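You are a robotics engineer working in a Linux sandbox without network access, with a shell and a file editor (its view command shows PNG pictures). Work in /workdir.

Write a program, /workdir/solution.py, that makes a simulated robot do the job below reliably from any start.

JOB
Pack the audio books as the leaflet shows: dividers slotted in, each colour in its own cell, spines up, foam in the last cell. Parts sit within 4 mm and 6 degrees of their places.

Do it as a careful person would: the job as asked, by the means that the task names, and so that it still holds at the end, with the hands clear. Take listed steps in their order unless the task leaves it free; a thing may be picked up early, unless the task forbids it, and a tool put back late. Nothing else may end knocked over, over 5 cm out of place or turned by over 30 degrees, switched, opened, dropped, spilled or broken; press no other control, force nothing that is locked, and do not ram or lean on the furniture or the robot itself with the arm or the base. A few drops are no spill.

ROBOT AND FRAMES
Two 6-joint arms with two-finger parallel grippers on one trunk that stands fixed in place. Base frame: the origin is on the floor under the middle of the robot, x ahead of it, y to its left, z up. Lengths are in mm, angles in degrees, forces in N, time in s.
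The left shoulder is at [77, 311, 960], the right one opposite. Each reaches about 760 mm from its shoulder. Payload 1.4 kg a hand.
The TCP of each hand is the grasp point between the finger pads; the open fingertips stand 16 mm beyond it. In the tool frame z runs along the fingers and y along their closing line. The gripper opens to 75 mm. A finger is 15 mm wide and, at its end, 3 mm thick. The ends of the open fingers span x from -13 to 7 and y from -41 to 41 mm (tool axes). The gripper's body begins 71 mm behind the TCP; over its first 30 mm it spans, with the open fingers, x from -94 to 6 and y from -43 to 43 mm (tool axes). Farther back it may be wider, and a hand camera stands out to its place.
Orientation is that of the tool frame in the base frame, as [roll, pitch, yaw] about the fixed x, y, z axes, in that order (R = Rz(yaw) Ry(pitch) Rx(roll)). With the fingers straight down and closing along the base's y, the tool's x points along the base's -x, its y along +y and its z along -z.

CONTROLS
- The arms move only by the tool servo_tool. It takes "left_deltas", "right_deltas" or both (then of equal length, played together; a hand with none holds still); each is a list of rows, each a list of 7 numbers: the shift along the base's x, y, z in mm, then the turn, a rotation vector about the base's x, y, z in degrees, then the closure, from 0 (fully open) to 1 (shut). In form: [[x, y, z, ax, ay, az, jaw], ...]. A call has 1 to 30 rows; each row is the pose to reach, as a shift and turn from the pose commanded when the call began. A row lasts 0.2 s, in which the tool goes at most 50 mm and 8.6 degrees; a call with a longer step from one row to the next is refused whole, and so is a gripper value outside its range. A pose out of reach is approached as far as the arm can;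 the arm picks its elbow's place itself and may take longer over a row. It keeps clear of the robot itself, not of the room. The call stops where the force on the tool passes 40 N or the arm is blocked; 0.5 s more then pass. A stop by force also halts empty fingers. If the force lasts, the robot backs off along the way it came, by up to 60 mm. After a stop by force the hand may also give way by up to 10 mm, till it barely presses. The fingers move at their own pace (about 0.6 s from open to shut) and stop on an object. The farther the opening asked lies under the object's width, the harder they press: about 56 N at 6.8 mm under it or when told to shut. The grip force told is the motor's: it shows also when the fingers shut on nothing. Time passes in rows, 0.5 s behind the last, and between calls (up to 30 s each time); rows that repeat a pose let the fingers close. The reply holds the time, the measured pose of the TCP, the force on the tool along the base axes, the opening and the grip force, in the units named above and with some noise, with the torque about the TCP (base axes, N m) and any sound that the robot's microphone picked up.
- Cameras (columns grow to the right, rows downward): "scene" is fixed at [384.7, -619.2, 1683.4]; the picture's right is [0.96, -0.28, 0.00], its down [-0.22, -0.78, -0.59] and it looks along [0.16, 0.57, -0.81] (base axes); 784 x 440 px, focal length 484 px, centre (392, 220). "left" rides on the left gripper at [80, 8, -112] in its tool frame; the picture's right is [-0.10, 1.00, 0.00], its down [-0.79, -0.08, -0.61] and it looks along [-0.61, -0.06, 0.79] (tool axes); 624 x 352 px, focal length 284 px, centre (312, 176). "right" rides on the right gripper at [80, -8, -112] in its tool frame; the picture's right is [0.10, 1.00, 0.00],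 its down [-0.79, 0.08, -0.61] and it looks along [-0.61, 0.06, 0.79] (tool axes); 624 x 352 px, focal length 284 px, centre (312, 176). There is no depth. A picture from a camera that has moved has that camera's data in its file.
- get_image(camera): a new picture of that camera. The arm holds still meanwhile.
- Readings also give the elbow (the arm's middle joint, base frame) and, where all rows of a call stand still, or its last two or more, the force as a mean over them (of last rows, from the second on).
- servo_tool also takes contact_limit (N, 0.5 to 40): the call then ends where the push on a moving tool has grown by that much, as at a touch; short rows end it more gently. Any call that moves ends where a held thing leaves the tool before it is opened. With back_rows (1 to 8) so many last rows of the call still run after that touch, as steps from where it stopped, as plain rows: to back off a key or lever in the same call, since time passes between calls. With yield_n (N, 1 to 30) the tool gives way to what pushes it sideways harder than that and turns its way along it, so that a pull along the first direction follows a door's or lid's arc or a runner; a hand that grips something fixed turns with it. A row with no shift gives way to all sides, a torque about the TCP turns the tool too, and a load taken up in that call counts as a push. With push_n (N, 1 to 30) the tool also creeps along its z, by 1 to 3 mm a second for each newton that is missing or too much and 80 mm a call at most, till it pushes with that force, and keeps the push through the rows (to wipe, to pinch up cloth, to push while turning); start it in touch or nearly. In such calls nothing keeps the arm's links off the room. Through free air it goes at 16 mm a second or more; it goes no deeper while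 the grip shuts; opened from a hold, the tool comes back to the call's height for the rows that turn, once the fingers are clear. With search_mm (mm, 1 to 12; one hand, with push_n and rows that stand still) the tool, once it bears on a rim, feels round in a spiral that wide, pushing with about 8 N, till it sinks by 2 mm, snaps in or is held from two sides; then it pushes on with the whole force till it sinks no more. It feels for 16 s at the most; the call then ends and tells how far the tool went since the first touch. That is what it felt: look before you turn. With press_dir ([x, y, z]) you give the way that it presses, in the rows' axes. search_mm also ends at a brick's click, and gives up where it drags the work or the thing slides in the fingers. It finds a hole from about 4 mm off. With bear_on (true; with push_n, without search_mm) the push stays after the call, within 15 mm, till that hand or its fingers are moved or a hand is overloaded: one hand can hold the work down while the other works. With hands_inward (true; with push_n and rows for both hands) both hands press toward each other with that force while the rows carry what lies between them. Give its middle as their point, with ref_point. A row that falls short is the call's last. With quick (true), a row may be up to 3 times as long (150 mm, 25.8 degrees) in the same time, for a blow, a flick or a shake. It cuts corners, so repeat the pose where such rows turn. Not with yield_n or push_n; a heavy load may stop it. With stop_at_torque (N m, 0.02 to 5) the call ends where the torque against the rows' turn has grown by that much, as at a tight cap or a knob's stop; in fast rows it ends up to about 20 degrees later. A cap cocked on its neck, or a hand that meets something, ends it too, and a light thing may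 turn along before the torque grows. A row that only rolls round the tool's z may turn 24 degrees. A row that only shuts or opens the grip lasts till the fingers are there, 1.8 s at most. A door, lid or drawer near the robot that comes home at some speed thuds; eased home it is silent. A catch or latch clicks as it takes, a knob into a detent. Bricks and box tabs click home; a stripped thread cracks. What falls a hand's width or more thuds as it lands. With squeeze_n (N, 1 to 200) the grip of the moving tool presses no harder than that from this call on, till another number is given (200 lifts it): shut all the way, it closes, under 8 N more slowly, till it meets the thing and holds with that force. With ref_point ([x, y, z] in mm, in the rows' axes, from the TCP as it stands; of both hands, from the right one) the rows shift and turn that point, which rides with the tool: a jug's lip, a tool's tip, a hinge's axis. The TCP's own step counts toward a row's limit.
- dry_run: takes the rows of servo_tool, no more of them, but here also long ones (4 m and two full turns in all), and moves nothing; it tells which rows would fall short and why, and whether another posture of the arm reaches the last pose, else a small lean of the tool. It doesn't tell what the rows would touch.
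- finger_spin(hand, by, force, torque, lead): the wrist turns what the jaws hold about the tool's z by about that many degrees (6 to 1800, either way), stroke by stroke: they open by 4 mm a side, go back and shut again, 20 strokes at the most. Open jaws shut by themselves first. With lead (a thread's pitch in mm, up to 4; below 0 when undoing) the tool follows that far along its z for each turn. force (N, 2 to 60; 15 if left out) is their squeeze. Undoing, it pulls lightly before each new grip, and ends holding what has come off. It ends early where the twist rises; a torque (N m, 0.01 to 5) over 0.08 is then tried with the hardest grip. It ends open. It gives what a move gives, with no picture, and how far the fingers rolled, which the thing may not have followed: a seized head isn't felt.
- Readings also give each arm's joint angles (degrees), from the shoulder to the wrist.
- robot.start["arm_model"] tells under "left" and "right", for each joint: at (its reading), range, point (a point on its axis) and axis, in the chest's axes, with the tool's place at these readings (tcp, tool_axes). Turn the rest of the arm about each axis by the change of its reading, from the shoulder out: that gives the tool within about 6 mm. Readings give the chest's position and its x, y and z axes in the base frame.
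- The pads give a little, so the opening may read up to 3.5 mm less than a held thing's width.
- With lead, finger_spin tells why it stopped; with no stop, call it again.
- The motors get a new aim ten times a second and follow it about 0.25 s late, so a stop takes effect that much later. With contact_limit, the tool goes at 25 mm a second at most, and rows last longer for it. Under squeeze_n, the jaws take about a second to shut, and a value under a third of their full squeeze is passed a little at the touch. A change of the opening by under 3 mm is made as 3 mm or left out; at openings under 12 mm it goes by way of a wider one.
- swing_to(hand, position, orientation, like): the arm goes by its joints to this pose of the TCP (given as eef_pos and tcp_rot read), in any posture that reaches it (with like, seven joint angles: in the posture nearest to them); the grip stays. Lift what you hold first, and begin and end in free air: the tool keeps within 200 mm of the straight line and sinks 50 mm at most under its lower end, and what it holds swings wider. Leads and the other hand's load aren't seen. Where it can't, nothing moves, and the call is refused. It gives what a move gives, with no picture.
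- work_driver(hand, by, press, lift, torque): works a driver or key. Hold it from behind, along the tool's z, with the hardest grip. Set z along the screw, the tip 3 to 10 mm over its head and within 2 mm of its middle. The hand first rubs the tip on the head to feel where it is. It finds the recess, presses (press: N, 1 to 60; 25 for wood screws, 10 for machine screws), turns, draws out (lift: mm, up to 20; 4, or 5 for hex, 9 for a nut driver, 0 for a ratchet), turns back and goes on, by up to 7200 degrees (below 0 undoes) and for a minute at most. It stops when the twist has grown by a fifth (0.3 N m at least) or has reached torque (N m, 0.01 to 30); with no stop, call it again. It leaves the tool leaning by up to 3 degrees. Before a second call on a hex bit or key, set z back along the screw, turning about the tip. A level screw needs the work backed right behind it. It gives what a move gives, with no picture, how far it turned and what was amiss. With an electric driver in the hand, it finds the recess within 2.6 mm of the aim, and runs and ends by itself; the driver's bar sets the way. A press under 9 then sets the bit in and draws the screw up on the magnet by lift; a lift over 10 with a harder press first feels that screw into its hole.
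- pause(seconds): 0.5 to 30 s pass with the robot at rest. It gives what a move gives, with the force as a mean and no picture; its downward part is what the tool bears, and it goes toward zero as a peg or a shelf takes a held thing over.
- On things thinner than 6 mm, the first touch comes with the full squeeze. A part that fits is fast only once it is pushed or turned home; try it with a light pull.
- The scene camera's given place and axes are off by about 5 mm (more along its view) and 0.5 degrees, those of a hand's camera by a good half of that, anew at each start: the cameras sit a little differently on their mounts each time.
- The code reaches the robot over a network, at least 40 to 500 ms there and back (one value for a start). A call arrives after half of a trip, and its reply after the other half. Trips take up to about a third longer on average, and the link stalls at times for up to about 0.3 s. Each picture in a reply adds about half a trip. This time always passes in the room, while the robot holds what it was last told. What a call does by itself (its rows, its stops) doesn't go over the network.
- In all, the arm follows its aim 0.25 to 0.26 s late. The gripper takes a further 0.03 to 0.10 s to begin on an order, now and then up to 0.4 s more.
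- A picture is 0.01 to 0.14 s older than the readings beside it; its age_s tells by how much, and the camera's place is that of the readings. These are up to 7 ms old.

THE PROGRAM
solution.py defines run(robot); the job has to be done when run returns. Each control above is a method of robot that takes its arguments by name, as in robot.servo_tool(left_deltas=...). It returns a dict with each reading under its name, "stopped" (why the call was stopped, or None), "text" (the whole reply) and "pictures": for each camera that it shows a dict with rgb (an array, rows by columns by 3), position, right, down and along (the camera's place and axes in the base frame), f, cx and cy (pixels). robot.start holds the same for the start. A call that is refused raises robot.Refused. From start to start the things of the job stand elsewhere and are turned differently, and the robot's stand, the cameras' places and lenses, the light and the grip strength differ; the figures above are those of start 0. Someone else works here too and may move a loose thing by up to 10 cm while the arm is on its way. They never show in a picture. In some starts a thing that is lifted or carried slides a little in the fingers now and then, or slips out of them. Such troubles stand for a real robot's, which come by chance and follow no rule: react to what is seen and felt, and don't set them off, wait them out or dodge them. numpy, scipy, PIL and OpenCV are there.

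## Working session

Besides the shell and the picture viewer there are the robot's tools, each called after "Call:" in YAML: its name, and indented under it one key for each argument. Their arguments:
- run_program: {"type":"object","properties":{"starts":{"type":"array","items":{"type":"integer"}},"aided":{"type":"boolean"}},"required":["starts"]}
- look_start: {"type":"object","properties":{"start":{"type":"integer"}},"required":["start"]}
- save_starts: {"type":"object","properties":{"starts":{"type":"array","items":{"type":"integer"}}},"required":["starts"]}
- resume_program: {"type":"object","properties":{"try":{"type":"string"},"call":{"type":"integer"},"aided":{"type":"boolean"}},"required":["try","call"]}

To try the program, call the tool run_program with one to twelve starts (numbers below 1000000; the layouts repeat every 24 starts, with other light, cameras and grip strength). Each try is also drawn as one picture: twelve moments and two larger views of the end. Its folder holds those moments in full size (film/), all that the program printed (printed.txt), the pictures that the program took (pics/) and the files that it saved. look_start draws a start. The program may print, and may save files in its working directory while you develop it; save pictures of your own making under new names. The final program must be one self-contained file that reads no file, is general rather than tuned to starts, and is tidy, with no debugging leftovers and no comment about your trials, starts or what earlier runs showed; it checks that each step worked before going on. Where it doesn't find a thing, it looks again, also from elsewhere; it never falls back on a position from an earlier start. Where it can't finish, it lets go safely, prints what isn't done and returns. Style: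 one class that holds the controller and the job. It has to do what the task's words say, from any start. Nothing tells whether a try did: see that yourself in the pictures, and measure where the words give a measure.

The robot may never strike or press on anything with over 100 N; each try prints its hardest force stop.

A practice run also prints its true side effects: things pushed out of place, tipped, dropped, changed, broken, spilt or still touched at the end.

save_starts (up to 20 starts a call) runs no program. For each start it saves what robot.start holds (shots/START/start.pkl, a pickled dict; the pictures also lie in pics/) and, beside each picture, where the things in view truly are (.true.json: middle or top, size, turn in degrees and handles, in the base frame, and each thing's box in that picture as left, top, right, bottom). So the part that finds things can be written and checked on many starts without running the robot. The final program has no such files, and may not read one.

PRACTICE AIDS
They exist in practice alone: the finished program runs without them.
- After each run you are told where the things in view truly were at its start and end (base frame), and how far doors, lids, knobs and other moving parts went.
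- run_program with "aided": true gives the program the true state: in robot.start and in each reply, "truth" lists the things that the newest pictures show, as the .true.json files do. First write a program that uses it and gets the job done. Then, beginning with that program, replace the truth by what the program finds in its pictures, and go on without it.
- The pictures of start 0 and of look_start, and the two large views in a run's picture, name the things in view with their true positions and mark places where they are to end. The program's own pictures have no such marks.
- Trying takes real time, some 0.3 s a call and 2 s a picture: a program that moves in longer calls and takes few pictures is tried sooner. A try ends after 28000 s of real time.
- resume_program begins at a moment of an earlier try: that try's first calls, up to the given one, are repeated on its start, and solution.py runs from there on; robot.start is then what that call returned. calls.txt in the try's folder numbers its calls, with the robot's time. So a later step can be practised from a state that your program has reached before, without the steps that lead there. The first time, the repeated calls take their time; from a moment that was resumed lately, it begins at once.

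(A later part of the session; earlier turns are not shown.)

```bash
cd /workdir && cat src/b_core.py
```

```text
class Packer:
    """The controller and the job."""

    def __init__(self, robot):
        self.robot = robot
        self.random = np.random.default_rng(0)
        self.mean, self.covariance = np.zeros(0), np.zeros((0, 0))
        self.things, self.parts, self.racks = [], [], []
        self.box = self.foam = self.label_side = None
        self.certain = self.add_states(np.zeros(6))
        self.arms = [self.make_arm(name, side) for name, side in (("left", 1), ("right", -1))]
        self.scene = self.make_camera("scene", None, [6, 6, 8, 0.5, 0.5, 0.5])
        self.prior = self.mean.copy(), self.covariance.copy()

    # ------------------------------------------------------------ the filter

    def add_states(self, spread):
        known = len(self.mean)
        self.mean = np.r_[self.mean, np.zeros(len(spread))]
        self.covariance = np.pad(self.covariance, (0, len(spread)))
        self.covariance[known:, known:] = np.diag(np.square(spread))
        return np.arange(known, len(self.mean))

    def add_thing(self, kind, shape, parent, place, spread):
        thing = Record(kind=kind, name=kind, shape=shape, parent=parent, place=place, match=0.0, lost=False,
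                       states=self.add_states(spread))
        self.things.append(thing)
        return thing

    def frame(self, thing, mean=None):
        """The true pose of a thing, camera or hand in the base frame."""
        mean = self.mean if mean is None else mean
        if thing is None:
            return np.eye(4)
        error = mean[thing.states]
        if thing.kind == "arm":
            return self.true_pose(thing, thing.angles, thing.reading, error)
        return self.frame(thing.parent, mean) @ thing.place @ pose(error[:3], error[3:])

    def sensitivity(self, thing, known):
        """How a frame moves, along its own axes, with each state; known is a cache."""
        if thing is None:
            return np.zeros((6, len(self.mean)))
        if id(thing) not in known:
            back = inverse(self.frame(thing))
            rows = self.carried(back @ self.frame(thing.parent), self.sensitivity(thing.parent, known))
            if thing.kind == "arm":
                for state in thing.states:
                    mean = self.mean.copy()
                    mean[state] += 0.1
                    rows[:, state] = twist(back @ self.frame(thing, mean)) / 0.1
            else:
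                rows[:, thing.states] = np.eye(6)
            known[id(thing)] = rows
        return known[id(thing)]

    @staticmethod
    def carried(matrix, rows):
        """Small motions of a frame, seen in another frame in which the first has this pose."""
        turn = matrix[:3, :3] @ rows[3:]
        return np.vstack([matrix[:3, :3] @ rows[:3] + np.cross(matrix[:3, 3], np.radians(turn).T).T, turn])

    def relative(self, thing, base, mean=None):
        return inverse(self.frame(base, mean)) @ self.frame(thing, mean)

    def relative_sensitivity(self, thing, base, known):
        return (self.sensitivity(thing, known)
                - self.carried(self.relative(base, thing), self.sensitivity(base, known)))

    def attach(self, thing, parent):
        """From now on the thing rides with this parent."""
        change = np.eye(len(self.mean))
        change[thing.states] = self.relative_sensitivity(thing, parent, {})
        self.covariance = change @ self.covariance @ change.T
        thing.place, thing.parent = self.relative(thing, parent), parent
        self.mean[thing.states] = 0

    def reframe(self, thing, change):
        """Describes a symmetrical thing in another of its frames."""
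        error, rates = self.mean[thing.states], self.carried(inverse(change), np.eye(6))
        thing.place = thing.place @ pose(error[:3], error[3:]) @ change
        self.mean[thing.states] = 0
        self.covariance[thing.states] = rates @ self.covariance[thing.states]
        self.covariance[:, thing.states] = self.covariance[:, thing.states] @ rates.T

    def loosen(self, thing, spread, pivot=(0, 0, 0)):
        """Allows for an unseen shift of a thing and a turn about this point of it, or for all of an arm's errors."""
        states, noise = thing.states[-len(spread):], np.diag(np.asarray(spread, float))
        noise[-6:] = self.carried(pose(pivot), noise[-6:])
        self.covariance[np.ix_(states, states)] += noise @ noise.T

    def reset(self, thing, parent, place, spread, axes=slice(None)):
        """Gives a thing a new place and forgets what was known about these axes of it."""
        thing.parent, thing.place, thing.lost = parent, place, False
        self.mean[thing.states] = 0
        self.covariance[thing.states[axes]] = 0
        self.covariance[:, thing.states[axes]] = 0
        self.loosen(thing, spread)

    def lose(self, thing):
        """Notes that a thing isn't where it was thought to be."""
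        self.reset(thing, None, self.frame(thing), np.zeros(6))
        thing.lost = True

    def known(self):
        return [thing for thing in self.things if not thing.lost and not (thing.parent and thing.parent.lost)]

    def standing(self):
        return [thing for thing in self.known() if thing.parent not in self.arms]

    def family(self, parent):
        return [parent] + [part for part in self.parts if part.parent is parent]

    def load(self, arm):
        return next((thing for thing in self.things if thing.parent is arm), None)

    def ground(self, thing):
        """A thing's x, y and heading."""
        matrix = self.frame(thing)
        return np.array([*matrix[:2, 3], heading(matrix)])

    # ------------------------------------------------------------ the arms

    # Spread of an arm's errors: joint zeros, joint gains, sag under gravity, shift and
    # lean of its base, and a remainder at the hand that changes with the posture.
    ARM_SPREAD = np.r_[[1, 1, 1, 3, 3, 3], [0.25] * 6, [0.4] * 3, [8, 8, 8, 0.3, 0.3],
                       [0.9] * 3, [0.18] * 3]

    def make_arm(self, name, side):
        start = self.robot.start
        model = start["arm_model"][name]
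        chest = np.eye(4)
        chest[:3, :3], chest[:3, 3] = np.transpose(start["chest axes"]), start["chest position"]
        home = np.eye(4)
        home[:3, :3], home[:3, 3] = np.transpose(model["tool_axes"]), model["tcp"]
        limits = np.array(model["range"])
        joints = np.flatnonzero(limits[:, 1] > limits[:, 0])
        axes = np.array(model["axis"])[joints] @ chest[:3, :3].T
        arm = Record(kind="arm", name=name, side=side, parent=None, lost=False, joints=joints,
                     limits=limits[joints], zero=np.array(model["at"])[joints], home=chest @ home,
                     pivots=apply(chest, np.array(model["point"])[joints]),
                     axes=axes / np.linalg.norm(axes, axis=1)[:, None],
                     states=self.add_states(self.ARM_SPREAD), trim=np.zeros(6), held=0.0)
        self.take_reading(arm, start)
        arm.command, arm.opening, arm.seen_at = arm.reading, arm.width, arm.angles
        arm.camera = self.make_camera(name, arm, [2.5, 2.5, 2.5, 0.3, 0.3, 0.3])
        return arm

    @staticmethod
    def take_reading(arm, reply):
        arm.reading = np.eye(4)
        arm.reading[:3, :3] = Rotation.from_euler("xyz", reply[arm.name + "_tcp_rot"], degrees=True).as_matrix()
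        arm.reading[:3, 3] = reply[arm.name + "_eef_pos"]
        arm.posture = list(reply[arm.name + "_joint angles"])
        arm.angles = np.array(arm.posture)[arm.joints]
        arm.width = reply[arm.name + "_gripper_width"]

    @staticmethod
    def chain(arm, angles):
        """The hand's nominal pose and the joints' pivots and axes at these angles."""
        matrix, pivots, axes = np.eye(4), np.empty((6, 3)), np.empty((6, 3))
        for k, angle in enumerate(angles - arm.zero):
            pivots[k], axes[k] = apply(matrix, arm.pivots[k]), matrix[:3, :3] @ arm.axes[k]
            step = pose(turn=arm.axes[k] * angle)
            step[:3, 3] = arm.pivots[k] - step[:3, :3] @ arm.pivots[k]
            matrix = matrix @ step
        return matrix @ arm.home, pivots, axes

    def jacobian(self, arm, angles):
        """The hand's shift and turn for a degree of each joint."""
        hand, pivots, axes = self.chain(arm, angles)
        return np.vstack([np.radians(np.cross(axes, hand[:3, 3] - pivots).T), axes.T])

    def true_pose(self, arm, angles, reading, error):
        nominal, pivots, axes = self.chain(arm, angles)
        levers = apply(nominal, (-30, 0, -100)) - pivots[1:4]
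        bend = error[:6] + error[6:12] * (angles - arm.zero) / 60
        bend[1:4] += error[12:15] * np.cross(axes[1:4], levers)[:, 2] / (400, 300, 100)
        base = pose(arm.pivots[0] + error[15:18], (*error[18:20], 0)) @ pose(-arm.pivots[0])
        return (base @ self.chain(arm, angles + bend)[0] @ inverse(nominal) @ reading
                @ pose(error[20:23], error[23:]))

    def solve(self, arm, goal, angles=(0, 35, 85, 40, 90, 0)):
        """Joint angles for a nominal pose, and by how much they miss it."""
        angles, weights = np.array(angles, float), np.array([1, 1, 1, 3, 3, 3])
        for _ in range(25):
            miss = offset(self.chain(arm, angles)[0], goal) * weights
            if np.linalg.norm(miss) < 0.1:
                break
            rates = self.jacobian(arm, angles) * weights[:, None]
            step = np.linalg.solve(rates.T @ rates + 0.01 * np.eye(6), rates.T @ miss)
            step *= min(1, 35 / np.abs(step).max())
            angles = np.clip(angles + step, *arm.limits.T)
        return angles, np.linalg.norm(miss)

    def posture_for(self, arm, goal, rounds):
        """The pose as it will be read, the joint angles and their miss when the hand truly has this pose."""
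        reading = arm.reading @ inverse(self.frame(arm)) @ goal
        angles, miss = self.solve(arm, reading)
        for _ in range(rounds if miss < 30 else 0):
            reading = reading @ inverse(self.true_pose(arm, angles, reading, self.mean[arm.states])) @ goal
            angles, miss = self.solve(arm, reading, angles)
        return reading, angles, miss

    def as_read(self, arm, goal):
        """The reading to aim at for a true pose. The hand is tilted a little where the elbow would be stretched."""
        reading, angles, _ = self.posture_for(arm, goal, 2)
        for _ in range(4):
            if angles[2] > ELBOW:
                break
            reading = moved(reading, turn=np.cross((0, 0, 1), self.inward(arm, reading)))
            angles = self.solve(arm, reading)[0]
        return reading

    def joint_slack(self, arm, goal):
        """The degrees that the tightest joint has to spare at this true pose; below 0 it is out of reach."""
        _, angles, miss = self.posture_for(arm, goal, 1)
        return min(np.abs(arm.limits - angles[:, None]).min(), (angles[2] - ELBOW) / 2.2) - miss

    def slack(self, arm, goal):
        """The joints' slack, or less where the hand comes near the robot's body."""
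        points = apply(goal, np.vstack(hand_hulls(OPENING)))
        return min(self.joint_slack(arm, goal), np.max(points[:, ::2] - PLINTH, axis=1).min() / 2)

    def reaches(self, arm, goal, spare=6):
        return self.slack(arm, goal) > spare

    # ------------------------------------------------------------ seeing

    def make_camera(self, name, arm, spread):
        place = camera_pose(self.robot.start["pictures"][name])
        if arm is not None:
            place = inverse(arm.reading) @ place
        return Record(kind="camera", name=name, parent=arm, place=place, states=self.add_states(spread))

    def snap(self, camera):
        """Takes a picture and prepares it for fitting."""
        picture = self.robot.get_image(camera=camera.name)["pictures"][camera.name]
        if camera.parent is not None:
            self.renew_remainder(camera.parent, picture)
        view = Record(camera=camera, rgb=np.array(picture["rgb"], np.float32), focal=picture["f"],
                      centre=np.array([picture["cx"], picture["cy"]]) - 0.5)
        view.hidden = np.any([self.arm_mask(view, arm, self.frame(arm), arm.angles)
                              for arm in self.arms], axis=0)
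        return prepared(view)

    def renew_remainder(self, arm, picture):
        """The farther the arm has moved since its last picture, the less its remainder holds."""
        arm.reading = camera_pose(picture) @ inverse(arm.camera.place)
        kept = 0.98 * np.exp(-0.5 * np.sum((arm.angles - arm.seen_at) ** 2) / 30 ** 2)
        states, arm.seen_at = arm.states[-6:], arm.angles
        self.mean[states] *= kept
        self.covariance[states] *= kept
        self.covariance[:, states] *= kept
        self.covariance[states, states] += (1 - kept ** 2) * self.ARM_SPREAD[-6:] ** 2

    def arm_mask(self, view, arm, hand, angles):
        """The pixels that an arm may hide."""
        mask = np.zeros(view.rgb.shape[:2], np.uint8)
        hulls = hand_hulls(arm.width)
        if arm is view.camera.parent:
            del hulls[3:]
        else:
            links = np.vstack([apply(inverse(hand), self.chain(arm, angles)[1][1:5]), (-44, 0, -130)])
            hulls += [36 * CUBE + point for a, b in zip(links, links[1:]) for point in np.linspace(a, b, 7)]
        to_camera = inverse(self.frame(view.camera)) @ hand
        for hull in hulls:
            points = apply(to_camera, hull)
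            if points[:, 2].min() > 10:
                cv2.fillConvexPoly(mask, cv2.convexHull(project(view, points).astype(np.int32)), 1)
        return cv2.dilate(mask, np.ones((11, 11), np.uint8)) > 0

    def visible_edges(self, view, things, mean, alone=False):
        """Points on those edges of the things that the camera should see."""
        solids = {thing: (self.relative(thing, view.camera, mean), thing.shape)
                  for thing in things + ([] if alone else self.known())}
        columns = []
        for index, thing in enumerate(things):
            matrix = solids[thing][0]
            spacing = np.clip(4 * np.linalg.norm(matrix[:3, 3]) / view.focal, 2, 8)
            edges = edge_points(thing.shape, spacing)
            facing = ((apply(inverse(matrix), (0, 0, 0)) - edges.point) * edges.normals > 0).any(1)
            rough = (edges.point[:, 2] < 0.5) & (thing.parent is None)
            columns.append(np.c_[edges.point, edges.along, apply(matrix, edges.point),
                                 edges.along @ matrix[:3, :3].T, edges.edge + 1000 * index, rough][facing])
        rows = np.vstack(columns)
        pixels = project(view, rows[:, 6:9])
        tangents = project(view, rows[:, 6:9] + 0.1 * rows[:, 9:12]) - pixels
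        lengths = np.linalg.norm(tangents, axis=1)
        keep = ((rows[:, 8] > 25) & (lengths * rows[:, 8] > 0.025 * view.focal)
                & (pixels > 3).all(1) & (pixels < np.array(view.hidden.shape[::-1]) - 4).all(1))
        if not alone:
            keep &= ~look_up(view.hidden[None], pixels)
        rows, pixels, normals = rows[keep], pixels[keep], tangents[keep] / lengths[keep, None] @ [[0, 1], [-1, 0]]
        hits = [cast(np.zeros(3), np.c_[(pixels + k * normals - view.centre) / view.focal, np.ones(len(rows))],
                     list(solids.values())) for k in (-0.02, 0.02)]
        on = [(np.abs(depth - rows[:, 8]) < 0.5) & (solid == rows[:, 12] // 1000) for depth, solid, _ in hits]
        keep = ((on[0] | on[1]) & (np.minimum(hits[0][0], hits[1][0]) > rows[:, 8] - 0.5)
                & ~(on[0] & on[1] & (hits[0][2] == hits[1][2])))
        rows, crease = rows[keep], (on[0] & on[1])[keep]
        _, edge, counts = np.unique(rows[:, 12], return_inverse=True, return_counts=True)
        return Record(point=rows[:, :3], along=rows[:, 3:6], owner=(rows[:, 12] // 1000).astype(int),
                      count=counts[edge], rough=rows[:, 13] > 0, crease=crease,
                      weight=np.where(crease, 0.4, 0.7) / np.sqrt(counts[edge] + 4))

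    def edge_geometry(self, view, things, edges, mean):
        """Pixels and normals of edge points, and how they move with their thing."""
        matrices = np.array([self.relative(thing, view.camera, mean) for thing in things])[edges.owner]
        turns = matrices[:, :3, :3]
        points = np.einsum("nij,nj->ni", turns, edges.point) + matrices[:, :3, 3]
        depth = np.maximum(points[:, 2], 10)[:, None, None]
        rates = view.focal / depth * (turns[:, :2] - points[:, :2, None] / depth * turns[:, 2:])
        tangents = np.einsum("nij,nj->ni", rates, edges.along)
        normals = tangents / np.linalg.norm(tangents, axis=1)[:, None] @ [[0, 1], [-1, 0]]
        rates = np.concatenate([rates, np.radians(np.cross(edges.point[:, None], rates))], axis=2)
        return project(view, points), normals, rates, view.focal / depth[:, 0, 0]

    def fit(self, view, things, least=MATCH):
        """Fits the things' edges to a picture and learns from it if enough of them match.

        Returns the share that matches; it is not a number if the things are out of sight.
        """
        for thing in things:
            thing.match = np.nan
        edges = self.visible_edges(view, things, self.mean)
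        if len(edges.point) < 20:
            return np.nan
        values, vectors = np.linalg.eigh(self.covariance)
        root, known = vectors * np.sqrt(np.maximum(values, 0)), {}
        motions = np.vstack([self.relative_sensitivity(thing, view.camera, known) for thing in things]) @ root
        basis = np.linalg.svd(motions, full_matrices=False)[2].T
        problem = Record(view=view, things=things, root=root @ basis,
                         motions=(motions @ basis).reshape(len(things), 6, -1))
        results = [self.refine(problem, guess) for guess in self.guesses(problem, edges)]
        result = max(results, key=lambda result: result.score)
        if result.match >= least:
            shrink = np.eye(len(result.guess)) - np.linalg.inv(result.information)
            self.mean = self.mean + problem.root @ result.guess
            self.covariance = self.covariance - problem.root @ shrink @ problem.root.T
        for thing, match in zip(things, result.matches):
            thing.match = match
        return result.match

    def fit_loosely(self, view, things, doubts, least=MATCH + 0.04):
        """Fits with more room for some things, given as the arguments of loosen. The room goes if it fails."""
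        covariance = self.covariance.copy()
        for doubt in doubts:
            self.loosen(*doubt)
        match = self.fit(view, things, least)
        if not match >= least:
            self.covariance = covariance
        return match

    def measure(self, view, things):
        """Fits standing things. If they don't match, the arm or the box may be farther off than thought."""
        match = self.fit(view, things)
        if match < MATCH:
            doubts = [(self.box, STANDING * 6)]
            if view.camera.parent:
                doubts.append((view.camera.parent, (4, 4, 4, 1.2, 1.2, 1.2)))
            self.fit_loosely(view, self.standing(), doubts)
            match = self.fit(view, things, least=np.inf)
        return match

    def guesses(self, problem, edges):
        """The few best starting points for a fit, out of many drawn from what is known so far."""
        view = problem.view
        pixels, normals, rates, _ = self.edge_geometry(view, problem.things, edges, self.mean)
        chosen = self.random.permutation(len(pixels))[:350]
        rates = rates[chosen] @ problem.motions[edges.owner[chosen]]
        pixels, normals = pixels[chosen].astype(np.float32), normals[chosen]
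        weights = (edges.weight[chosen] * len(edges.weight) / len(chosen)).astype(np.float32)
        across = np.einsum("ni,nij->nj", normals, rates) / np.sqrt(len(chosen))
        _, spread, axes = np.linalg.svd(across, full_matrices=False)
        used = np.clip(np.sum(spread > 0.3), 1, 8)
        spread, axes, layers = spread[:used], axes[:used], direction_layer(normals)
        rates = (rates @ axes.T).reshape(-1, used).T.astype(np.float32)

        def score(maps, draws):
            shifted = (pixels + (part.astype(np.float32) @ rates).reshape(len(part), -1, 2)
                       for part in np.array_split(draws, len(draws) // 500 + 1))
            return (np.concatenate([look_up(maps, part, layers) @ weights for part in shifted])
                    - 0.3 * np.sum(draws ** 2, axis=1))

        count = int(np.clip(30 * np.prod(1 + spread / 1.5), 300, 16000))
        draws = np.vstack([np.zeros(used), 1.3 * self.random.normal(size=(count, used))])
        draws = draws[np.argsort(-score(view.coarse, draws))[:40 if count > 2000 else 12]]
        for maps, step in zip([view.coarse] * 4 + [view.fine] * 5, (2, 1.5, 1.5, 1, 1, 1, 0.7, 0.5, 0.4)):
            noise = self.random.normal(size=(len(draws), 24, used)) * np.minimum(0.7 * step / spread, 0.5)
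            noise[:, 0] = 0
            trials = draws[:, None] + noise
            scores = score(maps, trials.reshape(-1, used)).reshape(len(draws), -1)
            draws = trials[np.arange(len(draws)), scores.argmax(1)]
        best = []
        for draw in draws[np.argsort(-scores.max(1))]:
            if all(np.linalg.norm((draw - other) * spread) > 1.5 for other in best):
                best.append(draw)
        return [draw @ axes for draw in best[:3]]

    def refine(self, problem, guess):
        """Robust least squares on the distances between the model's edges and the picture's."""
        view, things = problem.view, problem.things
        for round_, reach in enumerate((2.5, 2.0, 1.5, 1.2)):
            mean = self.mean + problem.root @ guess
            if round_ == 0:
                edges = self.visible_edges(view, things, mean)
                if len(edges.point) < 20:
                    return Record(score=-np.inf, match=0.0, matches=[0.0] * len(things))
            pixels, normals, rates, scale = self.edge_geometry(view, things, edges, mean)
            gaps, clarity = nearest_edges(view.features, pixels, normals, reach)
            rates = np.einsum("ni,nij->nj", np.einsum("ni,nij->nj", normals, rates), problem.motions[edges.owner])
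            bias = (0.15 if view.camera.parent else 0.5) ** 2 + (np.where(edges.rough, 1.5, 0.15) * scale) ** 2
            trust = clarity / (0.3 ** 2 + 0.5 * edges.count * bias)
            step = np.zeros_like(guess)
            for _ in range(4):
                weights = trust / (1 + ((gaps - rates @ step) / (0.6 * reach)) ** 2) ** 2
                information = rates.T @ (rates * weights[:, None]) + np.eye(len(guess))
                step = np.linalg.solve(information, rates.T @ (weights * gaps) - guess)
            guess, gaps = guess + step, gaps - rates @ step
        agreement = clarity * np.exp(-0.5 * (gaps / 0.6) ** 2)
        counted = edges.weight * ~edges.rough
        sums, totals = (np.bincount(edges.owner, terms, len(things)) for terms in (agreement * counted, counted))
        return Record(guess=guess, information=information,
                      score=sums.sum() - 0.3 * guess @ guess, match=sums.sum() / max(totals.sum(), 1e-6),
                      matches=np.where(totals > 1, sums / np.maximum(totals, 1), np.nan))

    def sweep(self, view, thing, xs, ys, yaws, tint=None):
        """Scores of a thing standing at each of a grid of places: by edges, and by its colour."""
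        grid = np.array([(x, y, 0) for x in xs for y in ys], float)
        middle, scores = grid.mean(0), []
        to_camera = inverse(self.frame(view.camera))
        shifts = ((grid - middle) @ to_camera[:3, :3].T).astype(np.float32)[:, None]
        low, high = corners(thing.shape)[[0, -1]]
        inside = low + (high - low) * self.random.uniform(0.05, 0.95, (60, 3))
        kept = thing.parent, thing.place
        for yaw in yaws:
            thing.parent, thing.place = None, pose(middle + (0, 0, TABLE), (0, 0, yaw))
            edges = self.visible_edges(view, [thing], self.mean, alone=True)
            normals = self.edge_geometry(view, [thing], edges, self.mean)[1]
            chosen = self.random.permutation(len(normals))[:160]
            matrix = self.relative(thing, view.camera)
            pixels = project(view, apply(matrix, edges.point[chosen]).astype(np.float32) + shifts)
            weights = np.where(edges.crease[chosen], 0.5, 1)
            score = look_up(view.coarse, pixels, direction_layer(normals[chosen])) @ weights / weights.sum()
            if tint is not None:
                score += look_up(tint[None], project(view, apply(matrix, inside) + shifts)).mean(1)
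            scores.append(score)
        thing.parent, thing.place = kept
        places = [(*point[:2], yaw) for yaw in yaws for point in grid]
        return np.array(places), np.concatenate(scores)
```

```bash
cd /workdir && sed -n 1,90p runs/050_start534/log.txt | grep -v "divider\|cro:\|^$" | cut -c1-220 | tail -32; cat src/h_job.py
```

```text
      fit 56 view 12 right rackx11 m=0.73 z=2.8
      fit 57 view 12 right crossx1 m=nan 
      fit 58 view 12 right crossx1 m=0.89 z=0.6
      fit 59 view 12 right crossx1 m=nan 
      fit 60 view 12 right crossx1 m=nan 
      fit 61 view 12 right boxx1 m=0.73 z=2.3
      fit 62 view 13 right rackx11 m=0.63 z=1.9
      fit 63 view 13 right crossx1 m=nan 
      fit 64 view 13 right crossx1 m=nan 
      fit 65 view 13 right crossx1 m=nan 
      fit 66 view 13 right crossx1 m=nan 
      fit 67 view 13 right boxx1 m=0.65 z=2.1
SURVEY box [587.8  44.2 -15.4] foam [ 477.9 -268.7    3.4] 0.02 pur pur whi gre yel blu red com cro ora red gre blu ora whi yel cro cro foa
WALL left [-119.2  -20.    50.   122.   122.   -10.7] 7/7 from [587.8  44.2 -15.4] #30
      fit 68 view 14 left boxx1 m=0.06 z=1.4
      fit 69 view 14 left rackx22 m=0.35 z=2.2
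      fit 70 view 14 left boxx1 m=0.06 z=1.4
Trying again: the box isn't where it was
      fit 71 view 15 scene boxx1 m=0.62 z=0.2
      fit 72 view 15 scene boxx1 m=0.62 z=1.8
      fit 73 view 15 scene boxx1 m=0.62 z=1.3
      fit 74 view 15 scene boxx1 m=0.62 z=2.4
      fit 75 view 15 scene boxx1 m=0.62 z=2.5
      fit 76 view 15 scene boxx1 m=0.39 z=0.5
   place box [529.9  28.4 -15.7] False
      fit 77 view 20 left boxx1 m=0.71 z=1.6
WALL left [-25.   85.3  50.4   0.  160.    0. ] 5/5 from [530.8  28.4 -15. ] #49
      fit 78 view 21 left boxx1 m=0.62 z=1.3
      try [-0.2  0.   0.4  0.1 -0.1 -0. ] [0. 0. 0. 0. 0. 0.]
   closed 10.9
      fit 79 view 22 left boxx1 m=0.73 z=1.9
      fit 80 view 23 left boxx1 m=0.78 z=2.6
    # ------------------------------------------------------------ the job

    def stages(self):
        """Gives each part its place in the box, and returns the leaflet's steps as lists of parts."""
        comb = [part for part in self.parts if part.kind == "comb"]
        crosses = sorted((part for part in self.parts if part.kind == "cross"), key=lambda part: -self.ground(part)[1])
        for part, y in zip(comb + crosses, (0, PITCH, 0, -PITCH)):
            part.cell = part.spot = np.array([0, y])
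        contents = []
        for row, x in ((BACK_ROW, 58), (FRONT_ROW, -58)):
            for colour, y in zip(row, PITCH * np.array([1.5, 0.5, -0.5, -1.5])):
                for part in self.parts:
                    if part.colour == colour:
                        part.cell = part.spot = -self.label_side * np.array([x, y])
                        contents.append(part)
        return comb, crosses, contents[:-1], contents[-1:]

    def mates(self, part):
        """The other cassette of the same colour, if it is in its place."""
        return [other for other in self.parts if other is not part and other.colour == part.colour
                and other.kind == "cassette" and self.sits(other)]

    def choose_spot(self, part):
        """The cassettes of a pair are set against the two sides of their cell.

        The lanes tell how far beside its spot a part passes the tops of its neighbours, and the rim.
        """
        side, lanes = self.label_side * (part.kind == "cassette"), np.array([-5, -5])
        for mate in self.mates(part):
            side, lanes = np.sign(part.cell[1] - self.relative(mate, self.box)[1, 3]), np.array([0, -3.3])
        part.spot, part.lanes = part.cell + (0, 10.3 * side), side * lanes

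    def pack(self, part):
        """Takes a part from wherever it is to its place, and checks that it sits there."""
        self.empty_hands(keep=part)
        self.bring_box(leeway=(30, 35, 10))
        self.choose_spot(part)
        if part.lost:
            self.search(part)
        if not self.sits(part):
            self.fetch(part)
            arm = part.parent
            self.put_in(part)
            self.let_go(part)
            if not (part.lost or self.sits(part)):
                self.press(part, arm)
        if not self.sits(part):
            self.lose(part)
            raise Trouble(f"the {part.name} doesn't sit in its place")
        if part.kind in DIVIDERS:
            # The grooves place a seated divider more exactly than the pictures do.
            self.reset(part, self.box, self.goal(part), (0.6, 0.5, 0.3, 0.8, 0.1, 0.2))

    def pack_stage(self, parts):
        """Packs these parts. One that fails waits for the others; what is in its cell is then looked at again."""
        for _ in range(4):
            for part in sorted(parts, key=lambda part: not part.lost):
                try:
                    if not self.sits(part):
                        self.persist(self.pack, part, tries=10 if part.kind in DIVIDERS else 4)
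                except Trouble as trouble:
                    print("Left for later:", trouble)
                    if part.parent in self.arms:
                        for mate in self.mates(part):
                            self.lose(mate)
                    self.free_hands()
        if not all(map(self.sits, parts)):
            raise Trouble("a step of the leaflet can't be finished")

    def check_contents(self):
        """Looks at the packed box from two sides. What isn't seen in its place is lost."""
        self.find_holders()
        parts = [part for part in self.parts if part.kind not in DIVIDERS]
        matches = np.zeros(len(parts))
        for arm in self.arms:
            self.park(self.other(arm))
            view = self.look_at(arm, self.ground(self.box), distance=270)
            self.check(view, self.box)
            for number, part in enumerate(parts):
                self.loosen(part, (0.5, 0.5, 2, 1, 1, 0.2))
                matches[number] = np.fmax(matches[number], self.fit(view, [part]))
        for part, match in zip(parts, matches):
            if match < 0.3 or not self.sits(part):
                self.lose(part)

    def empty_hands(self, keep=None):
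        for arm in self.arms:
            if self.load(arm) not in (None, keep):
                self.find_holders()
                self.set_down(self.load(arm))

    def clear_hands(self):
        self.back_off()
        self.empty_hands()

    def free_hands(self):
        """Takes the hands clear and sets down what they hold: where there is no better place, on the box."""
        try:
            self.persist(self.clear_hands)
        except Trouble as trouble:
            print("Letting go on the box:", trouble)
            for arm in filter(self.load, self.arms):
                self.persist(self.unload, arm)

    def run(self):
        try:
            self.persist(self.survey)
            self.persist(self.read_label, tries=6)
            stages = self.stages()
            for parts in stages:
                self.pack_stage(parts)
            self.persist(self.check_contents)
            for parts in stages[2:]:
                self.pack_stage(parts)
        except Trouble as trouble:
            print("Stopping:", trouble)
        try:
            self.free_hands()
            for arm in self.arms:
                self.persist(self.park, arm)
        except Trouble as trouble:
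            print("The hands aren't clear:", trouble)
        missing = [part.name for part in self.parts if not self.sits(part)]
        if missing or not self.parts:
            print("Not packed:", ", ".join(missing) or "everything")
        else:
            print("The box is packed.")


def run(robot):
    Packer(robot).run()
```

```bash
cd /workdir && for f in runs/04[0-9]_start*/log.txt runs/050_start*/log.txt; do grep -m1 "^SURVEY" $f | sed "s|^|$(dirname $f | cut -c6-) |" ; done | awk '{for(i=1;i<=NF;i++) if($i ~ /\]$/) j=i; print $1, $(j+1)}' | sort -k2 -n | head -14; ls -d runs/04[0-9]_start*/log.txt runs/050_start*/log.txt | wc -l; cat src/d_move.py | sed -n 1,400p | grep -n "def persist" -A28
```

```text
050_start534 0.02
050_start538 0.04
047_start499 0.11
040_start427 0.21
043_start446 0.28
049_start517 0.36
044_start475 0.39
040_start423 0.41
043_start447 0.44
042_start435 0.45
042_start442 0.45
050_start528 0.46
050_start532 0.46
045_start490 0.47
88
243:    def persist(self, step, *arguments, tries=4):
244-        """Runs a step, and after trouble backs off and runs it again."""
245-        for attempt in range(1, tries + 1):
246-            try:
247-                if attempt > 1:
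248-                    self.back_off()
249-                return step(*arguments)
250-            except (Trouble, self.robot.Refused, ValueError) as trouble:
251-                if attempt == tries or isinstance(trouble, Postponed):
252-                    raise Trouble(str(trouble)) from None
253-                print("Trying again:", trouble)
254-
```

```bash
cd /workdir && cat src/f_take.py
```

```text
    # ------------------------------------------------------------ taking parts

    def close(self, arm, squeeze=200):
        """Shuts the fingers and returns the width of what is between them."""
        self.set_jaws(arm, 0, squeeze_n=squeeze)
        arm.held = arm.width
        return arm.width

    def packing_slack(self, arm, part, grip):
        """The arm's slack on the way into the part's place with this grip."""
        way = self.way_in(part, arm)
        places = way.over, way.level[-1], self.goal(part, arm)
        return min(self.slack(arm, self.frame(self.box) @ place @ grip) for place in places)

    def top_grips(self, part, arm, leans=(0,), fits=((BITE, 19),)):
        """Grips over a part's top edge, each with its cost and whether it serves for packing the part."""
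        size = SIZES[part.kind]
        ends = [(end * (size[0] / 2 - 12), tilt) for end in (-1, 1) for tilt in (5, 20, 35)]
        for along, tilt in (*SPOTS[part.kind], *ends):
            slack = -9
            if (along, tilt) in SPOTS[part.kind]:
                slack = self.packing_slack(arm, part, top_grip(size, along, tilt)[0])
            for turn, lean, (bite, spare) in itertools.product((0, 180), leans, fits):
                steep = abs(lean) > (20 if part.kind == "foam" else 45)
                serves = slack > -1 and bite > 10 and not steep
                hand, opening = top_grip(size, along, tilt, lean, bite, spare)
                cost = tilt + 2 * abs(lean) + 5 * (BITE - bite) + 3 * (19 - spare)
                yield Record(arm=arm, turn=pose(turn=(0, 0, turn)), side=pose(), size=size, roll=0, lean=lean,
                             slant=steep * lean * (0.6 if part.kind == "foam" else 1),
                             bite=bite, hand=hand, opening=opening, serves=serves, source=None,
                             cost=cost + (8 * max(7 - slack, 0) if serves else 150))

    @staticmethod
    def other_grips(part, arm):
        """Grips on a part that has fallen over. They leave room for the other hand to take it by its top."""
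        alongs, fits = (0, -30, 30), ((16, 19), (9, 8))
        if part.kind in DIVIDERS:
            alongs, fits = (0, -30, 30, -55, 55), ((14, 19), (14, 8), (8, 8), (2, 19), (2, 8))
        for roll, along, tilt, turn in itertools.product((90, -90, 180), alongs, range(0, 41, 8), (0, 180)):
            side, size = rolled(part.kind, roll)
            for bite, spare in fits:
                hand, opening = top_grip(size, along, tilt, 0, bite, spare)
                yield Record(arm=arm, turn=pose(turn=(0, 0, turn)), side=side, size=size, roll=roll, lean=0, slant=0,
                             bite=bite, hand=hand, opening=opening, serves=False, source=None,
                             cost=280 + (2 + 4 * (bite < 8)) * tilt + abs(along) + 5 * (BITE - bite) - spare)

    def choose_grip(self, part):
        """The plainest grip on the part where it is. One that also serves for packing it is preferred."""
        place, options, best = self.frame(part), [], None
        leans = (12, 22, 30, 38, *{"cassette": (), "foam": (44, 50)}.get(part.kind, (50, 60)))
        for arm in self.arms:
            options += self.top_grips(part, arm, (0, *leans, *np.negative(leans)),
                                      ((BITE, 19), (BITE, 8), (12, 8), (7, 8)))
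            options += self.other_grips(part, arm)
        for option in options:
            option.style = option.arm.name, option.roll, np.sign(option.lean), option.bite
            option.cost += 20 * part.failed.count(option.style) ** 2
        for option in sorted(options, key=lambda option: option.cost):
            if best and option.cost >= best.cost:
                break
            arm, width, block_ = option.arm, option.size[1], place @ option.turn @ option.side
            hand = block_ @ option.hand
            if hand[2, 2] > -0.4 or block_[2, 2] < 0.25:
                continue
            shape = hand_points(option.opening)
            room = self.room_for(apply(hand, shape), part)
            slack = self.slack(arm, hand) if room > 0 else 0
            if slack > 0:
                slack = min(slack, self.slack(arm, moved(hand, (0, 0, 90))) + 2)
                room = min(room, *(self.room_for(apply(self.over(part, option, up, option.turn), shape), part)
                                   for up in (20, 55)),
                           *(self.room_for(apply(hand, hand_points(gap)), part) + 1
                             for gap in np.arange(min(width, option.opening - 8), option.opening, 8)))
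            option.cost += 8 * max(7 - slack, 0) + 10 * max(2.5 - room, 0)
            if (min(slack, room) > 0 and (not best or option.cost < best.cost)
                    and (not option.roll or self.plan_handover(part, arm, option.side @ option.hand, width))):
                best = option
        return best

    def take(self, part):
        """Picks a part up from where it stands or lies."""
        choice = self.choose_grip(part)
        if choice is None:
            freed = self.drag(part) or self.make_room(part)
            self.lose(part)
            raise (Trouble if freed else Postponed)(f"the {part.name} can't be gripped where it is")
        arm, holder = choice.arm, part.parent
        self.reframe(part, choice.turn)
        self.stand_by(self.other(arm), part, self.ground(part))
        self.travel(arm, self.over(part, choice, 55), choice.opening)
        self.loosen(part, (0.5, 0.3, 0.1, 0.3, 0.1, 0.2) if holder else (2, 2, 1, 1, 0.5, 1))
        view = self.snap(arm.camera)
        # A poor match is put down to the holder first and, once that has been found again, to the part.
        if holder and not part.suspect:
            part.suspect = True
            self.check(view, holder)
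        else:
            self.measure(view, self.family(holder) if holder else self.standing())
        part.suspect = False
        if part.match < 0.3:
            self.lose(part)
            raise Trouble(f"the {part.name} isn't where it was")
        lean = np.degrees(np.arcsin(self.frame(part)[2, 1]))
        if part.kind in DIVIDERS and abs(lean) < 11 and choice.opening > 20 and not choice.lean:
            # The fingers right a divider that leans in its slot: held slanting, it jams between the rails.
            self.reframe(part, pose((0, 0, 7), (-lean, 0, 0)) @ pose((0, 0, -7)))
        choice.source = self.frame(part)
        try:
            self.line_up(part, choice)
            self.grip(part, choice)
            self.lift(part, holder)
        except Trouble:
            part.failed += [choice.style] * (not part.lost)
            self.lose(part)
            raise

    def lift(self, part, holder):
        """Lifts a gripped part. If the hand stays too low, the part is stuck in its holder, and is put back."""
        arm, start = part.parent, self.frame(part.parent)
        self.rise(arm)
        if part.kind in DIVIDERS and holder and self.headroom(arm, self.frame(arm)) > 18:
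            self.glide(arm, [start])
            self.lose(holder)
            raise Trouble(f"the {part.name} is stuck in the {holder.name}")

    def drag(self, part):
        """Draws a part that lies flat to where there is more room, with the fingertips pressed on it.

        Returns whether there was such a place.
        """
        place, (_, thickness, height) = self.frame(part), SIZES[part.kind]
        if abs(place[2, 1]) < 0.9:
            return False
        top = apply(place, (0, np.sign(place[2, 1]) * thickness / 2, height / 2))
        arm, points = self.nearest_arm(top), apply(place, edge_points(part.shape, 8).point)
        x, y = top[:2] - arm.pivots[0, :2]
        hands = [hand_pose(top + (0, 0, finger_drop(tilt)), np.degrees(np.arctan2(y, x)) + turn, tilt)
                 for tilt in range(0, 61, 10) for turn in (0, -30, 30, -60, 60)]
        hands = [hand for hand in hands if self.reaches(arm, moved(hand, (0, 0, 40)), 3)
                 and self.room_for(apply(hand, hand_points(8)), part) > 2]
        edge = min(points[:, 0].min(), *(self.ground(rack)[0] - RACK_HALF[0] for rack in self.racks))
        tight = min(self.room_for(points + (0, 0, 3), part), 0) - 1

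        def merit(step):
            far = max(np.linalg.norm(top[:2] + step[:2] - arm.pivots[0, :2]) - 520, 0)
            return min(self.room_for(points + step + (0, 0, 30), part), 30) - far / 3 - np.linalg.norm(step) / 25

        def free(step):
            return (points[:, 0].min() + step[0] >= edge and self.room_for(points + step + (0, 0, 3), part) > tight
                    and self.room_for(apply(hands[0], hand_points(8)) + step, part) > 1
                    and self.reaches(arm, moved(hands[0], step), 3))

        steps = [step for angle in np.radians(np.arange(0, 360, 15)) if hands for step in itertools.takewhile(
            free, np.outer(np.arange(12, 190, 12), (np.cos(angle), np.sin(angle), 0)))]
        step = max(steps, key=merit, default=np.zeros(3))
        if merit(step) < merit(np.zeros(3)) + 3:
            return False
        self.park(self.other(arm))
        self.travel(arm, moved(hands[0], (0, 0, 40)), 8)
        self.settle(arm, moved(hands[0], (0, 0, 15)), 4, 4)
        self.reset(part, None, moved(place, step), np.zeros(6))
        part.lost = True
        self.glide(arm, [moved(hands[0], (0, 0, -PRESS)), moved(hands[0], step - (0, 0, PRESS)),
                         moved(hands[0], step + (0, 0, 15))], pace=6)
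        self.rise(arm)
        return True

    def make_room(self, part):
        """Sets aside a part of a later step that keeps the fingers from this one. Returns whether there was one."""
        points = apply(self.frame(part), edge_points(part.shape, 5).point)
        later = ("cassette", "foam") if part.kind in DIVIDERS else ("foam",)
        costs = {other: self.distance(points, other) for other in self.standing()
                 if other.kind in later and other is not part}
        neighbours = [other for other in costs if costs[other] < 30 and self.choose_grip(other)]
        for other in neighbours:
            other.lost = True
            choice = self.choose_grip(part)
            other.lost = False
            costs[other] += choice.cost if choice else 1000
        if neighbours:
            self.persist(self.clear_away, min(neighbours, key=costs.get))
        return bool(neighbours)

    def clear_away(self, part):
        if part.lost:
            self.search(part)
        if part.parent not in self.arms:
            self.take(part)
        self.set_down(part)

    def over(self, part, choice, distance, turn=np.eye(4)):
        """The hand's pose at this distance before a grip. A steeply leaning hand comes in slanting."""
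        slant = np.radians(choice.slant)
        way = distance * np.array([0, -np.sin(slant), np.cos(slant)])
        return self.frame(part) @ turn @ choice.side @ pose(way) @ choice.hand

    def line_up(self, part, choice):
        """Brings the open fingers exactly in front of a part that has just been measured."""
        across = np.clip((choice.opening - choice.size[1]) / 7, 0.7, 1.8)
        self.settle(choice.arm, self.over(part, choice, max(choice.bite, min(BITE, choice.size[2])) + 7), across, 3)

    def shortfall(self, part, choice):
        return (inverse(choice.side) @ self.relative(choice.arm, part) - choice.hand)[2, 3]

    def grip(self, part, choice):
        """Takes the open fingers down around a part, and shuts them."""
        arm, width = choice.arm, choice.size[1]
        self.glide(arm, [self.over(part, choice, -4 * (choice.bite < 5))])
        if self.shortfall(part, choice) > 7:
            self.wiggle(arm, np.zeros(3), 3, 0, 8)
        if self.shortfall(part, choice) > 8:
            raise Trouble(f"the fingers don't get down to the {part.name}")
        if choice.slant:
            # Steeply leaning fingers pinch the part's top edge, and turn the part to suit them as they rise.
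            self.close(arm, 8 if part.kind == "foam" else 10)
            self.shift(arm, (0, 0, 40), pace=4)
            part.place = moved(part.place, (0, 0, 40))
        squeeze = 30 if part.kind == "foam" else 20 if choice.roll else 200
        if not 0.3 * width < self.close(arm, squeeze) < width + 3:
            raise Trouble(f"the fingers missed the {part.name}")
        self.attach(part, arm)
        part.grip = choice
        if choice.roll:
            return self.loosen(part, (1, 2, 2, 4, 2, 2), inverse(part.place)[:3, 3])
        hand = inverse(part.place)
        tilt = np.degrees(np.arctan2(hand[0, 2], np.hypot(hand[1, 2], hand[2, 2])))
        spread = np.array([0.7, 0.25, 0.7, 0.3, 0.5, 0.2]) + abs(choice.lean) / 38 * np.array([3, 0.5, 6, 3, 3, 1])
        self.reset(part, arm, inverse(hand_pose(hand[:3, 3] * (1, 0, 1), 0, tilt)), spread, axes=[1, 3, 5])

    def plan_handover(self, part, giver, grip, width):
        """A grip for the other hand, and a pose in the air where it can take the part from this grip."""
        taker, own = self.other(giver), apply(grip, hand_points(width + 10))
        for choice in sorted(self.top_grips(part, taker), key=lambda option: option.cost):
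            hands = [choice.turn @ pose((0, 0, up)) @ choice.hand for up in (0, 25, 90)]
            if part.kind in DIVIDERS and not choice.serves:
                break
            if min(gap_to_hand(apply(inverse(hand), own), choice.opening) for hand in hands) < 8:
                continue
            count = 3000
            places = poses(self.random.uniform((330, -130, 0), (520, 130, 0), (count, 3)),
                           Rotation.from_quat(self.random.normal(size=(count, 4))))
            points = np.vstack([apply(hand, np.vstack(hand_hulls(OPENING))) for hand in (grip, hands[0])]
                               + [corners(part.shape)])
            places[:, 2, 3] = CRUISE + SLIDE - (places[:, 2, :3] @ points.T).min(1)
            wrists = [places @ hand @ (0, 0, -200, 1) for hand in (grip, hands[0])]
            apart = giver.side * (wrists[0][:, 1] - wrists[1][:, 1])
            lowest = np.minimum(*(wrist[:, 2] for wrist in wrists))
            facing = np.minimum(*(-(places @ hand)[:, 0, 0] + (places @ hand)[:, 0, 2] for hand in (grip, hands[0])))
            places = places[(apart > 150) & (lowest > CRUISE + 80) & (facing > 0)][:40]
            slacks = [min(self.slack(giver, place @ grip), self.slack(taker, place @ hands[0]),
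                          self.slack(taker, place @ hands[2]) + 4) for place in places]
            if max(slacks, default=0) > 10:
                return choice, places[np.argmax(slacks)]
        return None

    def hand_over(self, part):
        """Passes a part to the other hand, which takes it by its top edge."""
        giver, taker = part.parent, self.other(part.parent)
        self.park(taker)
        self.measure_load(part, self.snap(giver.camera))
        plan = self.plan_handover(part, giver, self.relative(giver, part), giver.width)
        if plan is None:
            self.set_down(part)
            raise Trouble(f"the {part.name} can't be passed to the other hand")
        choice, place = plan
        self.travel(giver, place @ self.relative(giver, part))
        self.reframe(part, choice.turn)
        try:
            self.travel(taker, self.over(part, choice, 90), choice.opening)
            self.loosen(giver, (3, 3, 3, 1, 1, 1))
            for height in (60, 40):
                self.glide(taker, [self.over(part, choice, height)], pace=10)
                self.measure_load(part, self.snap(giver.camera))
                if not self.measure_load(part, self.snap(taker.camera)) >= MATCH:
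                    raise Trouble(f"the {taker.name} hand doesn't see the {part.name} in the other")
            self.line_up(part, choice)
            self.grip(part, choice)
        except Trouble:
            self.withdraw(taker, choice.opening)
            raise
        self.withdraw(giver, min(giver.width + 25, OPENING))

    def withdraw(self, arm, opening):
        """Opens a hand in the air, draws it back along its fingers and parks it."""
        self.set_jaws(arm, opening)
        self.shift(arm, -55 * self.frame(arm)[:3, 2])
        self.park(arm)

    def free_places(self, part):
        """Where a held part may be put: between the rails of the racks' divider slots, or on the bare table."""
        arm, (length, width, _) = part.parent, part.grip.size
        lanes = [self.frame(rack) @ pose((x, side * 87, BOARD)) for rack, side in zip(self.racks, (1, -1))
                 for x in (-55, 0, 55) if width < 20 and abs(x) + length / 2 < 120]
        x, y, _ = self.ground(self.box)
        spots = np.array([(x + ahead, y + aside, -arm.side * yaw) for ahead in range(-60, 230, 10)
                          for aside in range(-170, 171, 10) for yaw in (0, 30, 60)])
        left, right = (self.ground(rack)[1] for rack in self.racks)
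        gaps = np.min([clearance(spots, (length / 2, width / 2), self.ground(thing), footprint(thing.shape))
                       for thing in self.standing() if thing.parent is None], axis=0)
        costs = np.linalg.norm(spots[:, :2] - arm.pivots[0, :2], axis=1) - 6 * np.minimum(gaps, 32)
        costs += 3 * np.abs(spots[:, 2])
        free = (gaps > 20) & (right + RACK_HALF[1] < spots[:, 1]) & (spots[:, 1] < left - RACK_HALF[1])
        places = [pose((x, y, TABLE), (0, 0, yaw)) for x, y, yaw in spots[free][np.argsort(costs[free])]] + lanes
        return [place @ inverse(part.grip.side) for place in places]

    def put_aside(self, part, opening):
        """Lowers a held part onto a free place, or else back to where it was, and opens the fingers this far."""
        arm, grip = part.parent, self.relative(part.parent, part)
        points = np.vstack([apply(grip, hand_points(opening)), edge_points(part.shape, 5).point])
        place = next((place for place in self.free_places(part)
                      if self.room_for(apply(place, points) + (0, 0, 5)) > 1
                      and min(self.slack(arm, moved(place @ grip, (0, 0, up))) for up in (0, 60)) > 6),
                     part.grip.source)
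        if place is None:
            raise Trouble(f"there is no room to set the {part.name} down")
        holder = self.holder_under(place)
        place = inverse(self.frame(holder)) @ place
        self.stand_by(self.other(arm), visited=(self.frame(holder) @ place)[:3, 3])
        self.travel(arm, moved(self.frame(holder) @ place @ grip, (0, 0, 90)))
        view = self.snap(arm.camera)
        for each in (*self.racks, self.box):
            self.check(view, each)
        self.measure_load(part, view, slide=2.0)
        hand = self.frame(holder) @ place @ self.relative(arm, part)
        self.settle(arm, moved(hand, (0, 0, 26)), 2, 4)
        self.glide(arm, [moved(hand, (0, 0, -2))], pace=4)
        self.reset(part, holder, place, (3, 2, 1, 1, 0.3, 1))
        self.set_jaws(arm, opening)

    def set_down(self, part):
        arm = part.parent
        self.put_aside(part, min(part.grip.size[1] + 20, OPENING))
        self.rise(arm)

    def unload(self, arm):
        """Lowers a held part over the box till it rests on something, and lets it go there."""
        part, hand = self.load(arm), self.frame(arm)
        self.park(self.other(arm))
        way = (self.frame(self.box) - self.frame(part))[:3, 3] * (1, 1, 0)
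        self.travel(arm, self.lifted(arm, moved(hand, way)))
        hand = self.frame(arm)
        for depth in np.arange(10, hand[2, 3] - TABLE, 10):
            if self.glide(arm, [moved(hand, (0, 0, -depth))]) > 8:
                break
        self.lose(part)
        self.set_jaws(arm, min(arm.width + 20, OPENING))
        self.rise(arm, 60)

    def regrip(self, part):
        """Rests a divider on its edge and shifts the fingers on it. It would fall over if it were let go."""
        arm = part.parent
        self.put_aside(part, 12)
        choice = min(self.top_grips(part, arm), key=lambda option: option.cost)
        choice.source = self.frame(part)
        self.grip(part, choice)
        self.rise(arm)

    def well_held(self, part):
        """Whether the grip on a part serves for packing it, as the part now sits between the fingers."""
        hand = self.relative(part.parent, part)
        bite = SIZES[part.kind][2] - apply(hand, hand_hulls(0)[0])[:, 2].min()
        return (part.grip.serves and bite > 7 and abs(hand[0, 2] - part.grip.hand[0, 2]) < 0.25
                and self.packing_slack(part.parent, part, hand) > -4)

    def fetch(self, part):
        """Gets a part into a hand, in a grip that serves for packing it."""
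        for _ in range(4):
            if part.parent not in self.arms:
                self.take(part)
            if self.well_held(part):
                return
            if part.grip.roll:
                self.hand_over(part)
            elif part.kind in DIVIDERS:
                self.regrip(part)
            else:
                self.set_down(part)
        raise Trouble(f"no grip on the {part.name} serves for packing it")
```

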